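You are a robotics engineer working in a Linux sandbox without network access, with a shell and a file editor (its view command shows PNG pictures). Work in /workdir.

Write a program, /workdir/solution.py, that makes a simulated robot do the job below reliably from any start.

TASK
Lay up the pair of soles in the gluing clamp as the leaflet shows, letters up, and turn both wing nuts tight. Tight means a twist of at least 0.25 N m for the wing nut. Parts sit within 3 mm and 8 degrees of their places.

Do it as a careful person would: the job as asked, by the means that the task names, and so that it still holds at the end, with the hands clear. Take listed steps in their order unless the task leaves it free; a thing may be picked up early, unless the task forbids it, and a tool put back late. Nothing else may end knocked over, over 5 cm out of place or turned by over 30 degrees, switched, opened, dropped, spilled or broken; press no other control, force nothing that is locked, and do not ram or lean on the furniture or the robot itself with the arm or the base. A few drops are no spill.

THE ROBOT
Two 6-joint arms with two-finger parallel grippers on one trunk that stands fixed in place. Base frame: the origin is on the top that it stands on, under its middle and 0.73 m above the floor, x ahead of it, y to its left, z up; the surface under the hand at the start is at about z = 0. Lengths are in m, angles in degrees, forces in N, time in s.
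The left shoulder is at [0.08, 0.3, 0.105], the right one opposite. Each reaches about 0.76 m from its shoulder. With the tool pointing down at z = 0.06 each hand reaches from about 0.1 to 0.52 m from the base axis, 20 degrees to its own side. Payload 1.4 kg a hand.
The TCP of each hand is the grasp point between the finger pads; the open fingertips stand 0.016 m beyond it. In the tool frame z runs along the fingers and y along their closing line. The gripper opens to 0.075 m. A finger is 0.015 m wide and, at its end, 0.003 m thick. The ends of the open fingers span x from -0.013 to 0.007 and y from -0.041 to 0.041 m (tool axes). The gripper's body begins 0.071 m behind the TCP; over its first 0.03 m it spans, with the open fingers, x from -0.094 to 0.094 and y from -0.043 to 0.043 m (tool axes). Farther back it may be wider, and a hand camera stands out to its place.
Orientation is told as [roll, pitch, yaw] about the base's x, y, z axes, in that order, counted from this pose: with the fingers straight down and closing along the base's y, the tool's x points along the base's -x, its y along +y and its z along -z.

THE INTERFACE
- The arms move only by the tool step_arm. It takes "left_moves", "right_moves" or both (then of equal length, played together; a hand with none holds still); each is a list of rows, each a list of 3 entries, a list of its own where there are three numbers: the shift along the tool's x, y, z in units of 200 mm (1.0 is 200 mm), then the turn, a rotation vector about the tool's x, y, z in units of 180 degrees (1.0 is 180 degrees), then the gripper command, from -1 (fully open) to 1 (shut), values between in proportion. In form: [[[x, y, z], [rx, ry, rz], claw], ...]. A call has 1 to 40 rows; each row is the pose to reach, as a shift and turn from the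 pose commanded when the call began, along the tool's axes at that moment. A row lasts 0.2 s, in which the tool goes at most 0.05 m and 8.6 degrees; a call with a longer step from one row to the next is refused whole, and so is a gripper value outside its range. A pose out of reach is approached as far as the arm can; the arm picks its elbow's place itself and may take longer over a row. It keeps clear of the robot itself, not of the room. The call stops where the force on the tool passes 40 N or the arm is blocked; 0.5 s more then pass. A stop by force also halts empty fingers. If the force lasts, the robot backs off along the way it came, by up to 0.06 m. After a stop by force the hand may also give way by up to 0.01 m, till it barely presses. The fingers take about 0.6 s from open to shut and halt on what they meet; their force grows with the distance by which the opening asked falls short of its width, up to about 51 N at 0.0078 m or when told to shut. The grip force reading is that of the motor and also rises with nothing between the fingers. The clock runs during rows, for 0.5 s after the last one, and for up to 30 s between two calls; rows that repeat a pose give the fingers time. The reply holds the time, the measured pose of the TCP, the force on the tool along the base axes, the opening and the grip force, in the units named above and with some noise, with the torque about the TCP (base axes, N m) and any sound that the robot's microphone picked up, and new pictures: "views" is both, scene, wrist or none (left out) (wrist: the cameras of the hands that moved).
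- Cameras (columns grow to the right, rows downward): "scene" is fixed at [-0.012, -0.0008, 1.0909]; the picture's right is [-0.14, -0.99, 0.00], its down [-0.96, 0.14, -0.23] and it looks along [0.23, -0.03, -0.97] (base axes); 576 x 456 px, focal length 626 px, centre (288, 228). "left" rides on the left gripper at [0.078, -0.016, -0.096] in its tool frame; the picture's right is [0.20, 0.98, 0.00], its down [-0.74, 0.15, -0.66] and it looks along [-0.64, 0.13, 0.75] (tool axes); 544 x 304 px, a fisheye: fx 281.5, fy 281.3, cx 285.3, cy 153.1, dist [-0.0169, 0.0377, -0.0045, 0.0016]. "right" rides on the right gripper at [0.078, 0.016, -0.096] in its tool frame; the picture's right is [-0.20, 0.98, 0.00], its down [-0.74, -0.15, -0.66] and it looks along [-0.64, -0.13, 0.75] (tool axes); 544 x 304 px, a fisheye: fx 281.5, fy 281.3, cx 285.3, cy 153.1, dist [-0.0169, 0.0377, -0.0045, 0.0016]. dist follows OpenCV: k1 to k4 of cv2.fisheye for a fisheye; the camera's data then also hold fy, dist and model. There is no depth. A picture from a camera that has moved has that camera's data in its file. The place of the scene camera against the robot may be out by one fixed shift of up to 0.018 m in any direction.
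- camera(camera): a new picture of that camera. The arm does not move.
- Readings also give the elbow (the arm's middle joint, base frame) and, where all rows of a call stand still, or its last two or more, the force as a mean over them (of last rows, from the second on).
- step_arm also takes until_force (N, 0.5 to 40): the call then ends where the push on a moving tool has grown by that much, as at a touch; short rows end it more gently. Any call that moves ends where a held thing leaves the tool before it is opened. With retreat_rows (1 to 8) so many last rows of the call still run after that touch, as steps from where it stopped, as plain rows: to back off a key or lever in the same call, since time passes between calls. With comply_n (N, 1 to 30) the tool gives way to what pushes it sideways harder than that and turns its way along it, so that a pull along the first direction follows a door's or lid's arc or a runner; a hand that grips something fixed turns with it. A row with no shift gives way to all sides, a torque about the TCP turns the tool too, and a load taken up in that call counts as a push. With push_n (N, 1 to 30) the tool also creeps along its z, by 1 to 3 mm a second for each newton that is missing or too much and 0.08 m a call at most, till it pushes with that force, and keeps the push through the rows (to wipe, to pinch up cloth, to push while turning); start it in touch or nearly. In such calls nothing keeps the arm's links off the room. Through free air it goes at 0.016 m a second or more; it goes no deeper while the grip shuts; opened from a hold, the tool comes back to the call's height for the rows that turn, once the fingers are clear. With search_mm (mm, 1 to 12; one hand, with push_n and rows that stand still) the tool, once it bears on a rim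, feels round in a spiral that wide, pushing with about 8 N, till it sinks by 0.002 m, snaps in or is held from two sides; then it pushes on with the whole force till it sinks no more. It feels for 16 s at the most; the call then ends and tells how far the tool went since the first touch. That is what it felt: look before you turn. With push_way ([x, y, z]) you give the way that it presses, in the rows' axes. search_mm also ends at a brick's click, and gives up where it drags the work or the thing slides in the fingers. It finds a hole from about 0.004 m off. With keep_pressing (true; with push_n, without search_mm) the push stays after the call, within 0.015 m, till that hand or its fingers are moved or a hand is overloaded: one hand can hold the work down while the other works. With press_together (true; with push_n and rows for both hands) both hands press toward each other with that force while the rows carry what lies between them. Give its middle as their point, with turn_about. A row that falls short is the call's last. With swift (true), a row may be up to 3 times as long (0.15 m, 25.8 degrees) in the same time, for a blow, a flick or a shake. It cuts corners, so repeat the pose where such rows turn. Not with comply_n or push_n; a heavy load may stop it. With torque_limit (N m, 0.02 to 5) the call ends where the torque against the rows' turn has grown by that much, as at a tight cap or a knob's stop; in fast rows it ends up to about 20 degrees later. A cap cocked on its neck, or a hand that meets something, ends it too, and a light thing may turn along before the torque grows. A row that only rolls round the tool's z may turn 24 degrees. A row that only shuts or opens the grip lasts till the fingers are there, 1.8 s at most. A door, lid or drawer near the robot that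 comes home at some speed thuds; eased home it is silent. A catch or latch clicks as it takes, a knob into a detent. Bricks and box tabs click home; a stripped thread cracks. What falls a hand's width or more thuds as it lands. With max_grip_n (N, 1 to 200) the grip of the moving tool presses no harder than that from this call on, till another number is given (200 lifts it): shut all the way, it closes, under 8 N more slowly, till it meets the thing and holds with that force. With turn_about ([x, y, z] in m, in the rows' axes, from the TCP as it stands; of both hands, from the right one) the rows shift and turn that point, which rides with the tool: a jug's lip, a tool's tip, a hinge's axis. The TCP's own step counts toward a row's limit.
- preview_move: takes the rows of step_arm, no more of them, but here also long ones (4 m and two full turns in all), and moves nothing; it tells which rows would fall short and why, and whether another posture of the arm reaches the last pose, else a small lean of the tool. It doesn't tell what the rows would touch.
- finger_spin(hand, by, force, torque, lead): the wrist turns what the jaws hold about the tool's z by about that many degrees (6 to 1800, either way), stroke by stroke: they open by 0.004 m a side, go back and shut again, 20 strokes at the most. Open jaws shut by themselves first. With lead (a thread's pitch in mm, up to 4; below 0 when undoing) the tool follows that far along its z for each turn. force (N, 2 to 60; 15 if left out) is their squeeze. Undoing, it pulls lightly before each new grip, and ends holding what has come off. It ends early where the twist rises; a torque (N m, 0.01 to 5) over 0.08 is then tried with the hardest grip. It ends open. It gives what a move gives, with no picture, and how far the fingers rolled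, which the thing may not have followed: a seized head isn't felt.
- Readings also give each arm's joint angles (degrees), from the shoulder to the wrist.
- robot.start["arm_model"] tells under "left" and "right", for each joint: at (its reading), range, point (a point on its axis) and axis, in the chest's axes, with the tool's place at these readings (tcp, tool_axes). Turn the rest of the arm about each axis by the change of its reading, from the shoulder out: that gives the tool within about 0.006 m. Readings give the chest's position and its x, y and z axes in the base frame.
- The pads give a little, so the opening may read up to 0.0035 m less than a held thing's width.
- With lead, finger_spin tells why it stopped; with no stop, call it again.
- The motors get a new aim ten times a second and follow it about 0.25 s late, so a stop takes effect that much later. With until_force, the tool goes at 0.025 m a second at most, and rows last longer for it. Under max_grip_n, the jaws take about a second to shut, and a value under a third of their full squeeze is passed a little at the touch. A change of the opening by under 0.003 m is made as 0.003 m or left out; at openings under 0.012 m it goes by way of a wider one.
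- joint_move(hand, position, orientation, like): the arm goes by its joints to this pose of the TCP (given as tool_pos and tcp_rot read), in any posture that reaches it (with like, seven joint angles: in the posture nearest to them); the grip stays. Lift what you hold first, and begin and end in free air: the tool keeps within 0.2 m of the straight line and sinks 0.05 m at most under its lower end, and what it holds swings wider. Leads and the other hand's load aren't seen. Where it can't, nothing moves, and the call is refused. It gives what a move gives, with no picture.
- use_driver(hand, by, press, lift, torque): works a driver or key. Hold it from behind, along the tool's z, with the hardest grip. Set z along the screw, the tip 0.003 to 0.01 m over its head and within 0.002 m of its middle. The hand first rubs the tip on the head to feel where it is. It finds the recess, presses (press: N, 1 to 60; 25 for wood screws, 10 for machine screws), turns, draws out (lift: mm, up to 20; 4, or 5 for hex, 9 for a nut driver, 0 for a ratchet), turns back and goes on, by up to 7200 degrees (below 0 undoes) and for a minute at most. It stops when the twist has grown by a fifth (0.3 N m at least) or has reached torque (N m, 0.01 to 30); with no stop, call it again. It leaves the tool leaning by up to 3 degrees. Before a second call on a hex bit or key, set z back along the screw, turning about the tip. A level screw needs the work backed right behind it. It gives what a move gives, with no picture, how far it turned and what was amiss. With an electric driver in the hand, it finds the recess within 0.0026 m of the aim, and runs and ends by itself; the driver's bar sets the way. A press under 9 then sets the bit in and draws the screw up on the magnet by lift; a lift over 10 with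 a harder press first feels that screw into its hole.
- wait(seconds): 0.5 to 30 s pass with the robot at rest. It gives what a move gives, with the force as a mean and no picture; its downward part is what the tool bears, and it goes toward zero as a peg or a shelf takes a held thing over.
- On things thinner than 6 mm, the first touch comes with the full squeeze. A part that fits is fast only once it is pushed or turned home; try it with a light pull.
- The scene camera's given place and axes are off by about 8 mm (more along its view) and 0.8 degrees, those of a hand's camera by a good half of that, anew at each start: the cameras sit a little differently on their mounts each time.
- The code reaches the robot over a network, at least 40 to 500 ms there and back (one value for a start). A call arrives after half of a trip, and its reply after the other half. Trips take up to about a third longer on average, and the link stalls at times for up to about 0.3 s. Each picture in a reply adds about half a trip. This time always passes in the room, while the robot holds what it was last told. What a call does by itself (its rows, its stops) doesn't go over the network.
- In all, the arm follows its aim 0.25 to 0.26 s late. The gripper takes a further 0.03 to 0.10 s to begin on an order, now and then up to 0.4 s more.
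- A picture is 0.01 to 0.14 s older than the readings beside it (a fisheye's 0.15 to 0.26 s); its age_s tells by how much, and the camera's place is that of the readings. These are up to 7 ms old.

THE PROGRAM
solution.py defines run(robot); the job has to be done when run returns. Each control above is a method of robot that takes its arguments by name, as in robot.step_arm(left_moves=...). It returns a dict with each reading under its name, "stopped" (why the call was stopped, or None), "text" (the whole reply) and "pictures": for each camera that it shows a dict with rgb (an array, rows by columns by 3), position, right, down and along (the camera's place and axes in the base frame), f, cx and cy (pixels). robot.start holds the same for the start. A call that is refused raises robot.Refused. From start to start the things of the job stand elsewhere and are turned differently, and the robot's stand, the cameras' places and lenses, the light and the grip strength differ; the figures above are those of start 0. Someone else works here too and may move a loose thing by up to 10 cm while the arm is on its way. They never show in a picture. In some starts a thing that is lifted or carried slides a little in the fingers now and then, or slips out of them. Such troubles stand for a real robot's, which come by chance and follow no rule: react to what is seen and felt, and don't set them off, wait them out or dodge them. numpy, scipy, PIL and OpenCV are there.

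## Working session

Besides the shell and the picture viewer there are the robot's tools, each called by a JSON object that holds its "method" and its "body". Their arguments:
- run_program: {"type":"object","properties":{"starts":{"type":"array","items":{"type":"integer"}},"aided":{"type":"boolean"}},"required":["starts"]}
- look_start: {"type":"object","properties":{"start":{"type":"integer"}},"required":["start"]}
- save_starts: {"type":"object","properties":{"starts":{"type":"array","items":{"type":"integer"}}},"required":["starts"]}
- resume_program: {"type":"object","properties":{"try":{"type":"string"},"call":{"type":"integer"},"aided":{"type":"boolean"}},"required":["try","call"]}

Start 0 reads:
clock: 0.0
left_tool_pos: [0.3981, 0.2977, 0.1316]
left_tcp_rot: [-0.1, 0.0, 0.1]
left_contact_force: [-0.7, -0.2, 0.0]
left_torque: [0.01, 0.0, -0.02]
left_width: 0.075
left_grip_force: 0.1
left_joint angles: [0.3, 25.0, 0.0, 72.5, 82.5, 89.9, 0.3]
left_elbow: [0.1921, 0.2989, 0.3437]
right_tool_pos: [0.3986, -0.298, 0.1309]
right_tcp_rot: [0.1, -0.1, -0.2]
right_contact_force: [0.0, 0.5, -0.8]
right_torque: [-0.01, 0.0, 0.0]
right_width: 0.075
right_grip_force: 0.0
right_joint angles: [0.2, 24.9, 0.0, 72.7, 82.3, 89.9, 0.4]
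right_elbow: [0.1912, -0.2989, 0.3438]
chest position: [0.0002, -0.0, 0.105]
chest axes: [[1.0, 0.0, 0.0], [0.0, 1.0, 0.0], [0.0, 0.0, 1.0]]
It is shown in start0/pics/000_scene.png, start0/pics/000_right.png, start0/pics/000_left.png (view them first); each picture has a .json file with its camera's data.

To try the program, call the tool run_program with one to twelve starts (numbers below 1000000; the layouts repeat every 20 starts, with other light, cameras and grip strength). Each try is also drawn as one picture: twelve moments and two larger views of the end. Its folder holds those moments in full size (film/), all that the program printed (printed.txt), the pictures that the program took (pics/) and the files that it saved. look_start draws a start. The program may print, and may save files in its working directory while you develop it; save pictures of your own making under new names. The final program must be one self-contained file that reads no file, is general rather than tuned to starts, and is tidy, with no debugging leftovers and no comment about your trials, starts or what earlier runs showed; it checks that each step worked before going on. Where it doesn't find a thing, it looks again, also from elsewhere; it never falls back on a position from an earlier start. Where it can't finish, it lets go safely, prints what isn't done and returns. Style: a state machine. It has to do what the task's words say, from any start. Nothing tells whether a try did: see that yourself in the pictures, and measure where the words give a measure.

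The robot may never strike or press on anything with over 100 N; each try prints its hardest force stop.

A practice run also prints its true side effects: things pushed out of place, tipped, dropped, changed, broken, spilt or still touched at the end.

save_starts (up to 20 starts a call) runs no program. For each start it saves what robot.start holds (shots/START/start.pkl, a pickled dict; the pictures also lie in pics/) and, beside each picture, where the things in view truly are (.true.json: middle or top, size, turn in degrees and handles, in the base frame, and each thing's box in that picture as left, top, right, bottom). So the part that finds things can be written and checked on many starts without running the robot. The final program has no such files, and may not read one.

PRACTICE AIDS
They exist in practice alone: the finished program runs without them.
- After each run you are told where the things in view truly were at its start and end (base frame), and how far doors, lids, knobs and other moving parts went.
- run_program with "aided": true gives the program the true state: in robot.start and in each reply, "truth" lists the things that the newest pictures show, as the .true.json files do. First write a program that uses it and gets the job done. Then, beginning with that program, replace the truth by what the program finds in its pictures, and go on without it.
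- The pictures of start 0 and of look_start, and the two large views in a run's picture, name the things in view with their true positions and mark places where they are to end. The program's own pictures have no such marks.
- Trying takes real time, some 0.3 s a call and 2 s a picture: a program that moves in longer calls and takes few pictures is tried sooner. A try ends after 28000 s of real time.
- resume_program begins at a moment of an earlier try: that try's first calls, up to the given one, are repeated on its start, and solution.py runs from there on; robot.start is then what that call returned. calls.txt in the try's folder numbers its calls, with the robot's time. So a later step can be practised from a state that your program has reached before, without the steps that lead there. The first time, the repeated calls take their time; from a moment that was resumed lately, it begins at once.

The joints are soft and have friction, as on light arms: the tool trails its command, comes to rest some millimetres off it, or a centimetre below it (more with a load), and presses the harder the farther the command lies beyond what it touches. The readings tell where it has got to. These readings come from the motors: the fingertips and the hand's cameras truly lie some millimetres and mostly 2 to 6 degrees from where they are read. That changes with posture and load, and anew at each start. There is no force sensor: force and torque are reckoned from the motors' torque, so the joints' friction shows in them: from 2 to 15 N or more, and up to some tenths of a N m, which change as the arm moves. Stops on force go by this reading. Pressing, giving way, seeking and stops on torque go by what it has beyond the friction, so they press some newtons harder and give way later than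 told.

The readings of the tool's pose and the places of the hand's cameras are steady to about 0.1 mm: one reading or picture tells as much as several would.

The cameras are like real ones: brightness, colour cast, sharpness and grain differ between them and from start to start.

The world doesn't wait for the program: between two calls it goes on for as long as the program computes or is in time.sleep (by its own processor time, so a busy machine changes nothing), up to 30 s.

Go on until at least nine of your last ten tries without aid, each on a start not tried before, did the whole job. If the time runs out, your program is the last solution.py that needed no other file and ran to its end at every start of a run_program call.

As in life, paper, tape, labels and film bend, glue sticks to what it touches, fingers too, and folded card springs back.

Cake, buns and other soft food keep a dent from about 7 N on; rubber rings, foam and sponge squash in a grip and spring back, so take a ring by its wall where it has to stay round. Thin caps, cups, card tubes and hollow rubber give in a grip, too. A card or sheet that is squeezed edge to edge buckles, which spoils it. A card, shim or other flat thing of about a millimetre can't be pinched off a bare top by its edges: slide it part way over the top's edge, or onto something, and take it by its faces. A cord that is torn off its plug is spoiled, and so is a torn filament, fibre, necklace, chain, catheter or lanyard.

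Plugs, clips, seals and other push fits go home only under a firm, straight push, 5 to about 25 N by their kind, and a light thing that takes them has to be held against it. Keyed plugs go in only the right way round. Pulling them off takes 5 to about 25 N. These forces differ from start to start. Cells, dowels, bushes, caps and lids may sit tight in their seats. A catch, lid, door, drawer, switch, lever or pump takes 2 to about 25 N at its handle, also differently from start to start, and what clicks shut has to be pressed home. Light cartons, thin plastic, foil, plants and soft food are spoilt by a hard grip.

```bash
cd /workdir; ls -laR . | head -50; cat start0/pics/*.json; nproc; free -g; python3 -c "import cv2, scipy, numpy, PIL; print(cv2.__version__, scipy.__version__, numpy.__version__, PIL.__version__)"
```

```text
.:
total 16
drwxr-xr-x  4 agent agent 4096 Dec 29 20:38 .
drwxr-xr-x 22 root  root  4096 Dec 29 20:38 ..
drwxr-xr-x  2 agent agent 4096 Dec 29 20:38 pics
drwxr-xr-x  3 agent agent 4096 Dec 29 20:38 start0

./pics:
total 8
drwxr-xr-x 2 agent agent 4096 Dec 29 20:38 .
drwxr-xr-x 4 agent agent 4096 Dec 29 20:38 ..

./start0:
total 12
drwxr-xr-x 3 agent agent 4096 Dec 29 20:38 .
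drwxr-xr-x 4 agent agent 4096 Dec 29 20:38 ..
drwxr-xr-x 2 agent agent 4096 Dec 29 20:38 pics

./start0/pics:
total 772
drwxr-xr-x 2 agent agent   4096 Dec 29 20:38 .
drwxr-xr-x 3 agent agent   4096 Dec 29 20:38 ..
-rw-r--r-- 1 agent agent    276 Jan  1  1970 000_left.json
-rw-r--r-- 1 agent agent 201207 Jan  1  1970 000_left.png
-rw-r--r-- 1 agent agent    277 Jan  1  1970 000_right.json
-rw-r--r-- 1 agent agent 208720 Jan  1  1970 000_right.png
-rw-r--r-- 1 agent agent    197 Jan  1  1970 000_scene.json
-rw-r--r-- 1 agent agent 356070 Jan  1  1970 000_scene.png
{"position": [0.3195, 0.2814, 0.2276], "right": [-0.2035, 0.9791, -0.0011], "down": [0.7382, 0.1542, 0.6568], "along": [0.6431, 0.1329, -0.7541], "f": 281.5, "cx": 285.3, "cy": 153.1, "fy": 281.3, "dist": [-0.0169, 0.0377, -0.0045, 0.0016], "model": "fisheye", "age_s": 0.183}{"position": [0.3194, -0.2821, 0.2272], "right": [0.2065, 0.9785, 0.0035], "down": [0.7365, -0.1576, 0.6579], "along": [0.6442, -0.1333, -0.7531], "f": 281.5, "cx": 285.3, "cy": 153.1, "fy": 281.3, "dist": [-0.0169, 0.0377, -0.0045, 0.0016], "model": "fisheye", "age_s": 0.169}{"position": [-0.012, -0.0008, 1.0909], "right": [-0.1408, -0.99, 0.0], "down": [-0.9625, 0.1369, -0.2341], "along": [0.2317, -0.033, -0.9722], "f": 626.4, "cx": 288.0, "cy": 228.0, "age_s": 0.095}2
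               total        used        free      shared  buff/cache   available
Mem:               3           0           3           0           0           3
Swap:              0           0           0
4.12.0 1.16.1 2.3.5 12.3.0
```

View /workdir/start0/pics/000_scene.png

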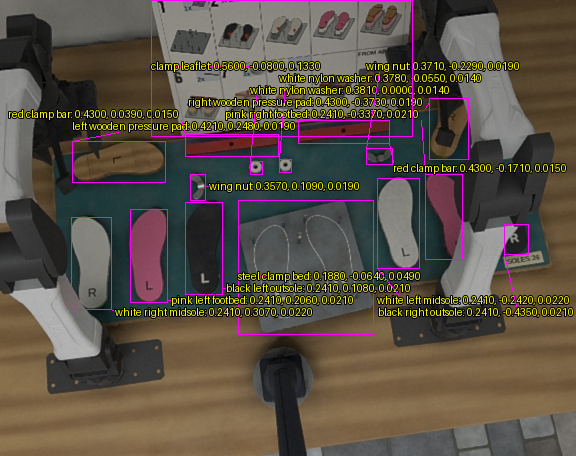

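View /workdir/start0/pics/000_left.png

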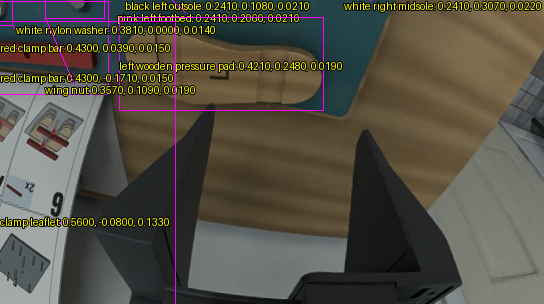

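View /workdir/start0/pics/000_right.png

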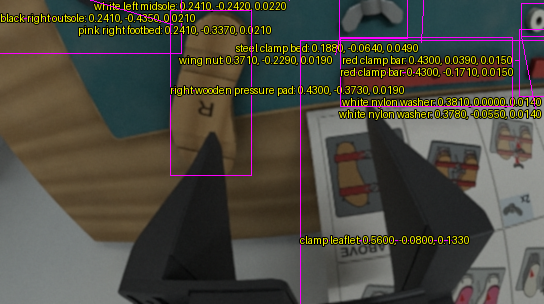

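{"method": "save_starts", "body": {"starts": [0,1,2,3,4,5,6,7,8,9,10,11,12,13,14,15,16,17,18,19]}}

```text
shots/0: start.pkl, pics/000_scene.true.json, pics/000_right.true.json, pics/000_left.true.json
shots/1: start.pkl, pics/000_scene.true.json, pics/000_right.true.json, pics/000_left.true.json
shots/2: start.pkl, pics/000_scene.true.json, pics/000_right.true.json, pics/000_left.true.json
shots/3: start.pkl, pics/000_scene.true.json, pics/000_right.true.json, pics/000_left.true.json
shots/4: start.pkl, pics/000_scene.true.json, pics/000_right.true.json, pics/000_left.true.json
shots/5: start.pkl, pics/000_scene.true.json, pics/000_right.true.json, pics/000_left.true.json
shots/6: start.pkl, pics/000_scene.true.json, pics/000_right.true.json, pics/000_left.true.json
shots/7: start.pkl, pics/000_scene.true.json, pics/000_right.true.json, pics/000_left.true.json
shots/8: start.pkl, pics/000_scene.true.json, pics/000_right.true.json, pics/000_left.true.json
shots/9: start.pkl, pics/000_scene.true.json, pics/000_right.true.json, pics/000_left.true.json
shots/10: start.pkl, pics/000_scene.true.json, pics/000_right.true.json, pics/000_left.true.json
shots/11: start.pkl, pics/000_scene.true.json, pics/000_right.true.json, pics/000_left.true.json
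shots/12: start.pkl, pics/000_scene.true.json, pics/000_right.true.json, pics/000_left.true.json
shots/13: start.pkl, pics/000_scene.true.json, pics/000_right.true.json, pics/000_left.true.json
shots/14: start.pkl, pics/000_scene.true.json, pics/000_right.true.json, pics/000_left.true.json
shots/15: start.pkl, pics/000_scene.true.json, pics/000_right.true.json, pics/000_left.true.json
shots/16: start.pkl, pics/000_scene.true.json, pics/000_right.true.json, pics/000_left.true.json
shots/17: start.pkl, pics/000_scene.true.json, pics/000_right.true.json, pics/000_left.true.json
shots/18: start.pkl, pics/000_scene.true.json, pics/000_right.true.json, pics/000_left.true.json
shots/19: start.pkl, pics/000_scene.true.json, pics/000_right.true.json, pics/000_left.true.json
```

{"method": "look_start", "body": {"start": 1}}

```text
clock: 0.0
left_tool_pos: [0.3974, 0.2978, 0.1325]
left_tcp_rot: [-0.2, 0.2, 0.1]
left_contact_force: [0.8, 0.2, 1.3]
left_torque: [0.0, 0.01, 0.02]
left_width: 0.075
left_grip_force: 0.0
left_joint angles: [0.3, 25.0, 0.0, 72.3, 82.9, 89.8, 0.4]
left_elbow: [0.1919, 0.2989, 0.3441]
right_tool_pos: [0.3979, -0.2982, 0.1308]
right_tcp_rot: [0.1, 0.1, -0.2]
right_contact_force: [0.3, 0.6, 1.3]
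right_torque: [-0.01, 0.0, 0.0]
right_width: 0.075
right_grip_force: 0.0
right_joint angles: [0.2, 25.0, 0.0, 72.7, 82.4, 89.9, 0.4]
right_elbow: [0.191, -0.3001, 0.3439]
chest position: [0.0, 0.0, 0.1049]
chest axes: [[1.0, 0.0, 0.0], [0.0, 1.0, 0.0], [0.0, 0.0, 1.0]]
pictures: runs/002_start1/pics/000_scene.png, runs/002_start1/pics/000_right.png, runs/002_start1/pics/000_left.png
```

```bash
cd /workdir; ls -R shots/0 runs; cat shots/0/pics/000_scene.true.json; echo; python3 -c "
import pickle
d=pickle.load(open('shots/0/start.pkl','rb'))
for k,v in d.items():
    if k=='pictures':
        for c,p in v.items(): print(c,{a:(b if a!='rgb' else b.shape) for a,b in p.items()})
    else: print(k,':',v)
"
```

```text
runs:
002_start1

runs/002_start1:
pics

runs/002_start1/pics:
000_left.json
000_left.png
000_right.json
000_right.png
000_scene.json
000_scene.png

shots/0:
pics
start.pkl

shots/0/pics:
000_left.json
000_left.png
000_left.true.json
000_right.json
000_right.png
000_right.true.json
000_scene.json
000_scene.png
000_scene.true.json
{"time_s": 0.0, "things": [{"name": "steel clamp bed", "centre": [0.188, -0.064, 0.049], "size": [0.2, 0.2, 0.078], "yaw": -84.0, "tilt": 0, "foot_top_z": [0.01, 0.088], "box": [238, 200, 373, 334]}, {"name": "black left outsole", "centre": [0.241, 0.108, 0.021], "size": [0.165, 0.067, 0.008], "yaw": -3.0, "tilt": 0, "foot_top_z": [0.017, 0.025], "box": [185, 202, 222, 294]}, {"name": "white left midsole", "centre": [0.241, -0.242, 0.022], "size": [0.165, 0.067, 0.01], "yaw": 2.0, "tilt": 0, "foot_top_z": [0.017, 0.027], "box": [377, 178, 419, 268]}, {"name": "pink left footbed", "centre": [0.241, 0.206, 0.021], "size": [0.165, 0.067, 0.008], "yaw": -2.0, "tilt": 0, "foot_top_z": [0.017, 0.025], "box": [130, 209, 167, 302]}, {"name":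 "left wooden pressure pad", "centre": [0.421, 0.248, 0.019], "size": [0.165, 0.067, 0.017], "yaw": -84.0, "tilt": 0, "foot_top_z": [0.01, 0.027], "box": [72, 141, 165, 182]}, {"name": "black right outsole", "centre": [0.241, -0.435, 0.021], "size": [0.165, 0.067, 0.008], "yaw": 3.0, "tilt": 0, "foot_top_z": [0.017, 0.025], "box": [504, 224, 528, 254]}, {"name": "white right midsole", "centre": [0.241, 0.307, 0.022], "size": [0.165, 0.067, 0.01], "yaw": -2.0, "tilt": 0, "foot_top_z": [0.017, 0.027], "box": [71, 217, 111, 309]}, {"name": "pink right footbed", "centre": [0.241, -0.337, 0.021], "size": [0.165, 0.067, 0.008], "yaw": 2.0, "tilt": 0, "foot_top_z": [0.017, 0.025], "box": [425, 174, 462, 259]}, {"name": "right wooden pressure pad", "centre": [0.43, -0.373, 0.019], "size": [0.165, 0.067, 0.017], "yaw": -26.0, "tilt": 0, "foot_top_z": [0.01, 0.027], "box": [429, 98, 468, 159]}, {"name": "red clamp bar", "centre": [0.43, 0.039, 0.015], "size": [0.17, 0.02, 0.01], "yaw": -90.0, "tilt": 0, "foot_top_z": [0.01, 0.02], "box": [185, 134, 278, 156]}, {"name": "white nylon washer", "centre": [0.381, 0.0, 0.014], "size": [0.022, 0.022, 0.008], "yaw": -99.0, "tilt": 0, "foot_top_z": [0.01, 0.018], "box": [250, 161, 262, 174]}, {"name": "red clamp bar", "centre": [0.43, -0.171, 0.015], "size": [0.17, 0.02, 0.01], "yaw": -90.0, "tilt": 0, "foot_top_z": [0.01, 0.02], "box": [298, 120, 389, 143]}, {"name": "white nylon washer", "centre": [0.378, -0.055, 0.014], "size": [0.022, 0.022, 0.008], "yaw": -81.0, "tilt": 0, "foot_top_z": [0.01, 0.018], "box": [279, 159, 291, 172]}, {"name": "wing nut", "centre": [0.357, 0.109, 0.019], "size": [0.049, 0.017, 0.023], "yaw": -176.0, "tilt": 90, "foot_top_z": [0.01, 0.027], "box": [190, 174, 205, 200]}, {"name": "wing nut", "centre": [0.371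, -0.229, 0.019], "size": [0.049, 0.017, 0.023], "yaw": 96.0, "tilt": 90, "foot_top_z": [0.01, 0.027], "box": [366, 148, 392, 164]}, {"name": "clamp leaflet", "centre": [0.56, -0.08, 0.133], "size": [0.42, 0.193, 0.265], "yaw": -90.0, "tilt": 0, "foot_top_z": [0.0, 0.265], "box": [151, 0, 412, 136]}]}
stopped : None
text : clock: 0.0
left_tool_pos: [0.3981, 0.2977, 0.1316]
left_tcp_rot: [-0.1, 0.0, 0.1]
left_contact_force: [-0.7, -0.2, 0.0]
left_torque: [0.01, 0.0, -0.02]
left_width: 0.075
left_grip_force: 0.1
left_joint angles: [0.3, 25.0, 0.0, 72.5, 82.5, 89.9, 0.3]
left_elbow: [0.1921, 0.2989, 0.3437]
right_tool_pos: [0.3986, -0.298, 0.1309]
right_tcp_rot: [0.1, -0.1, -0.2]
right_contact_force: [0.0, 0.5, -0.8]
right_torque: [-0.01, 0.0, 0.0]
right_width: 0.075
right_grip_force: 0.0
right_joint angles: [0.2, 24.9, 0.0, 72.7, 82.3, 89.9, 0.4]
right_elbow: [0.1912, -0.2989, 0.3438]
chest position: [0.0002, -0.0, 0.105]
chest axes: [[1.0, 0.0, 0.0], [0.0, 1.0, 0.0], [0.0, 0.0, 1.0]]
clock : 0.0
left_tool_pos : [0.3981, 0.2977, 0.1316]
left_tcp_rot : [-0.1, 0.0, 0.1]
left_contact_force : [-0.7, -0.2, 0.0]
left_torque : [0.01, 0.0, -0.02]
left_width : 0.075
left_grip_force : 0.1
left_joint angles : [0.3, 25.0, 0.0, 72.5, 82.5, 89.9, 0.3]
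left_elbow : [0.1921, 0.2989, 0.3437]
right_tool_pos : [0.3986, -0.298, 0.1309]
right_tcp_rot : [0.1, -0.1, -0.2]
right_contact_force : [0.0, 0.5, -0.8]
right_torque : [-0.01, 0.0, 0.0]
right_width : 0.075
right_grip_force : 0.0
right_joint angles : [0.2, 24.9, 0.0, 72.7, 82.3, 89.9, 0.4]
right_elbow : [0.1912, -0.2989, 0.3438]
chest position : [0.0002, -0.0, 0.105]
chest axes : [[1.0, 0.0, 0.0], [0.0, 1.0, 0.0], [0.0, 0.0, 1.0]]
scene {'position': array([-1.2000e-02, -8.0000e-04,  1.0909e+00]), 'right': array([-0.1408, -0.99  ,  0.    ]), 'down': array([-0.9625,  0.1369, -0.2341]), 'along': array([ 0.2317, -0.033 , -0.9722]), 'f': 626.4, 'cx': 288.0, 'cy': 228.0, 'age_s': 0.095, 'rgb': (456, 576, 3)}
right {'position': array([ 0.3194, -0.2821,  0.2272]), 'right': array([0.2065, 0.9785, 0.0035]), 'down': array([ 0.7365, -0.1576,  0.6579]), 'along': array([ 0.6442, -0.1333, -0.7531]), 'f': 281.5, 'cx': 285.3, 'cy': 153.1, 'fy': 281.3, 'dist': array([-0.0169,  0.0377, -0.0045,  0.0016]), 'model': 'fisheye', 'age_s': 0.169, 'rgb': (304, 544, 3)}
left {'position': array([0.3195, 0.2814, 0.2276]), 'right': array([-0.2035,  0.9791, -0.0011]), 'down': array([0.7382, 0.1542, 0.6568]), 'along': array([ 0.6431,  0.1329, -0.7541]), 'f': 281.5, 'cx': 285.3, 'cy': 153.1, 'fy': 281.3, 'dist': array([-0.0169,  0.0377, -0.0045,  0.0016]), 'model': 'fisheye', 'age_s': 0.183, 'rgb': (304, 544, 3)}
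arm_model : {'left': {'at': [0.28, 24.99, 0.0, 72.49, 82.54, 89.86, 0.33], 'range': [[-148.0, 173.0], [-88.0, 118.0], [0.0, 0.0], [2.0, 175.0], [-88.0, 88.0], [2.0, 178.0], [-118.0, 118.0]], 'point': [[0.06, 0.3, -0.0409], [0.08, 0.2999, 0.0], [0.08, 0.2999, 0.0], [0.1915, 0.2993, 0.2393], [0.4422, 0.2981, 0.2669], [0.4817, 0.2979, 0.1929], [0.4422, 0.298, 0.1576]], 'axis': [[0.0, 0.0, -1.0], [0.0049, 1.0, 0.0], [0.0, 0.0, 0.0], [0.0049, 1.0, 0.0], [0.0049, 1.0, 0.0], [1.0, -0.0049, -0.0004], [0.0004, 0.0024, 1.0]], 'slides': [False, False, False, False, False, False, False], 'tcp': [0.3981, 0.2977, 0.0266], 'tool_axes': [[-1.0, -0.0009, 0.0004], [-0.0009, 1.0, -0.0024], [-0.0004, -0.0024, -1.0]]}, 'right': {'at': [0.23, 24.94, 0.0, 72.71, 82.26, 89.88, 0.4], 'range': [[-148.0, 173.0], [-88.0, 118.0], [0.0, 0.0], [2.0, 175.0], [-88.0, 88.0], [2.0, 178.0], [-118.0, 118.0]], 'point': [[0.06, -0.3, -0.0409], [0.08, -0.2999, 0.0], [0.08, -0.2999, 0.0], [0.1913, -0.2994, 0.2394], [0.4421, -0.2984, 0.2662], [0.4817, -0.2983, 0.1923], [0.4423, -0.2984, 0.1569]], 'axis': [[0.0, 0.0, 1.0], [-0.0041, 1.0, 0.0], [0.0, 0.0, 0.0], [-0.0041, 1.0, 0.0], [-0.0041, 1.0, 0.0], [-1.0, -0.0041, -0.0014], [0.0014, 0.002, -1.0]], 'slides': [False, False, False, False, False, False, False], 'tcp': [0.3985, -0.298, 0.0259], 'tool_axes': [[-1.0, 0.0029, -0.0014], [0.0029, 1.0, 0.002], [0.0014, 0.002, -1.0]]}}
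```

```bash
cd /workdir; mkdir -p tmp; python3 -c "
import cv2,numpy as np
for g in range(5):
    ims=[cv2.imread(f'shots/{i}/pics/000_scene.png') for i in range(4*g,4*g+4)]
    im=np.vstack([np.hstack(ims[:2]),np.hstack(ims[2:])])
    cv2.imwrite(f'tmp/sc{g}.png',cv2.resize(im,None,fx=1.5,fy=1.5,interpolation=cv2.INTER_CUBIC))
"
```

```text
(no output)
```

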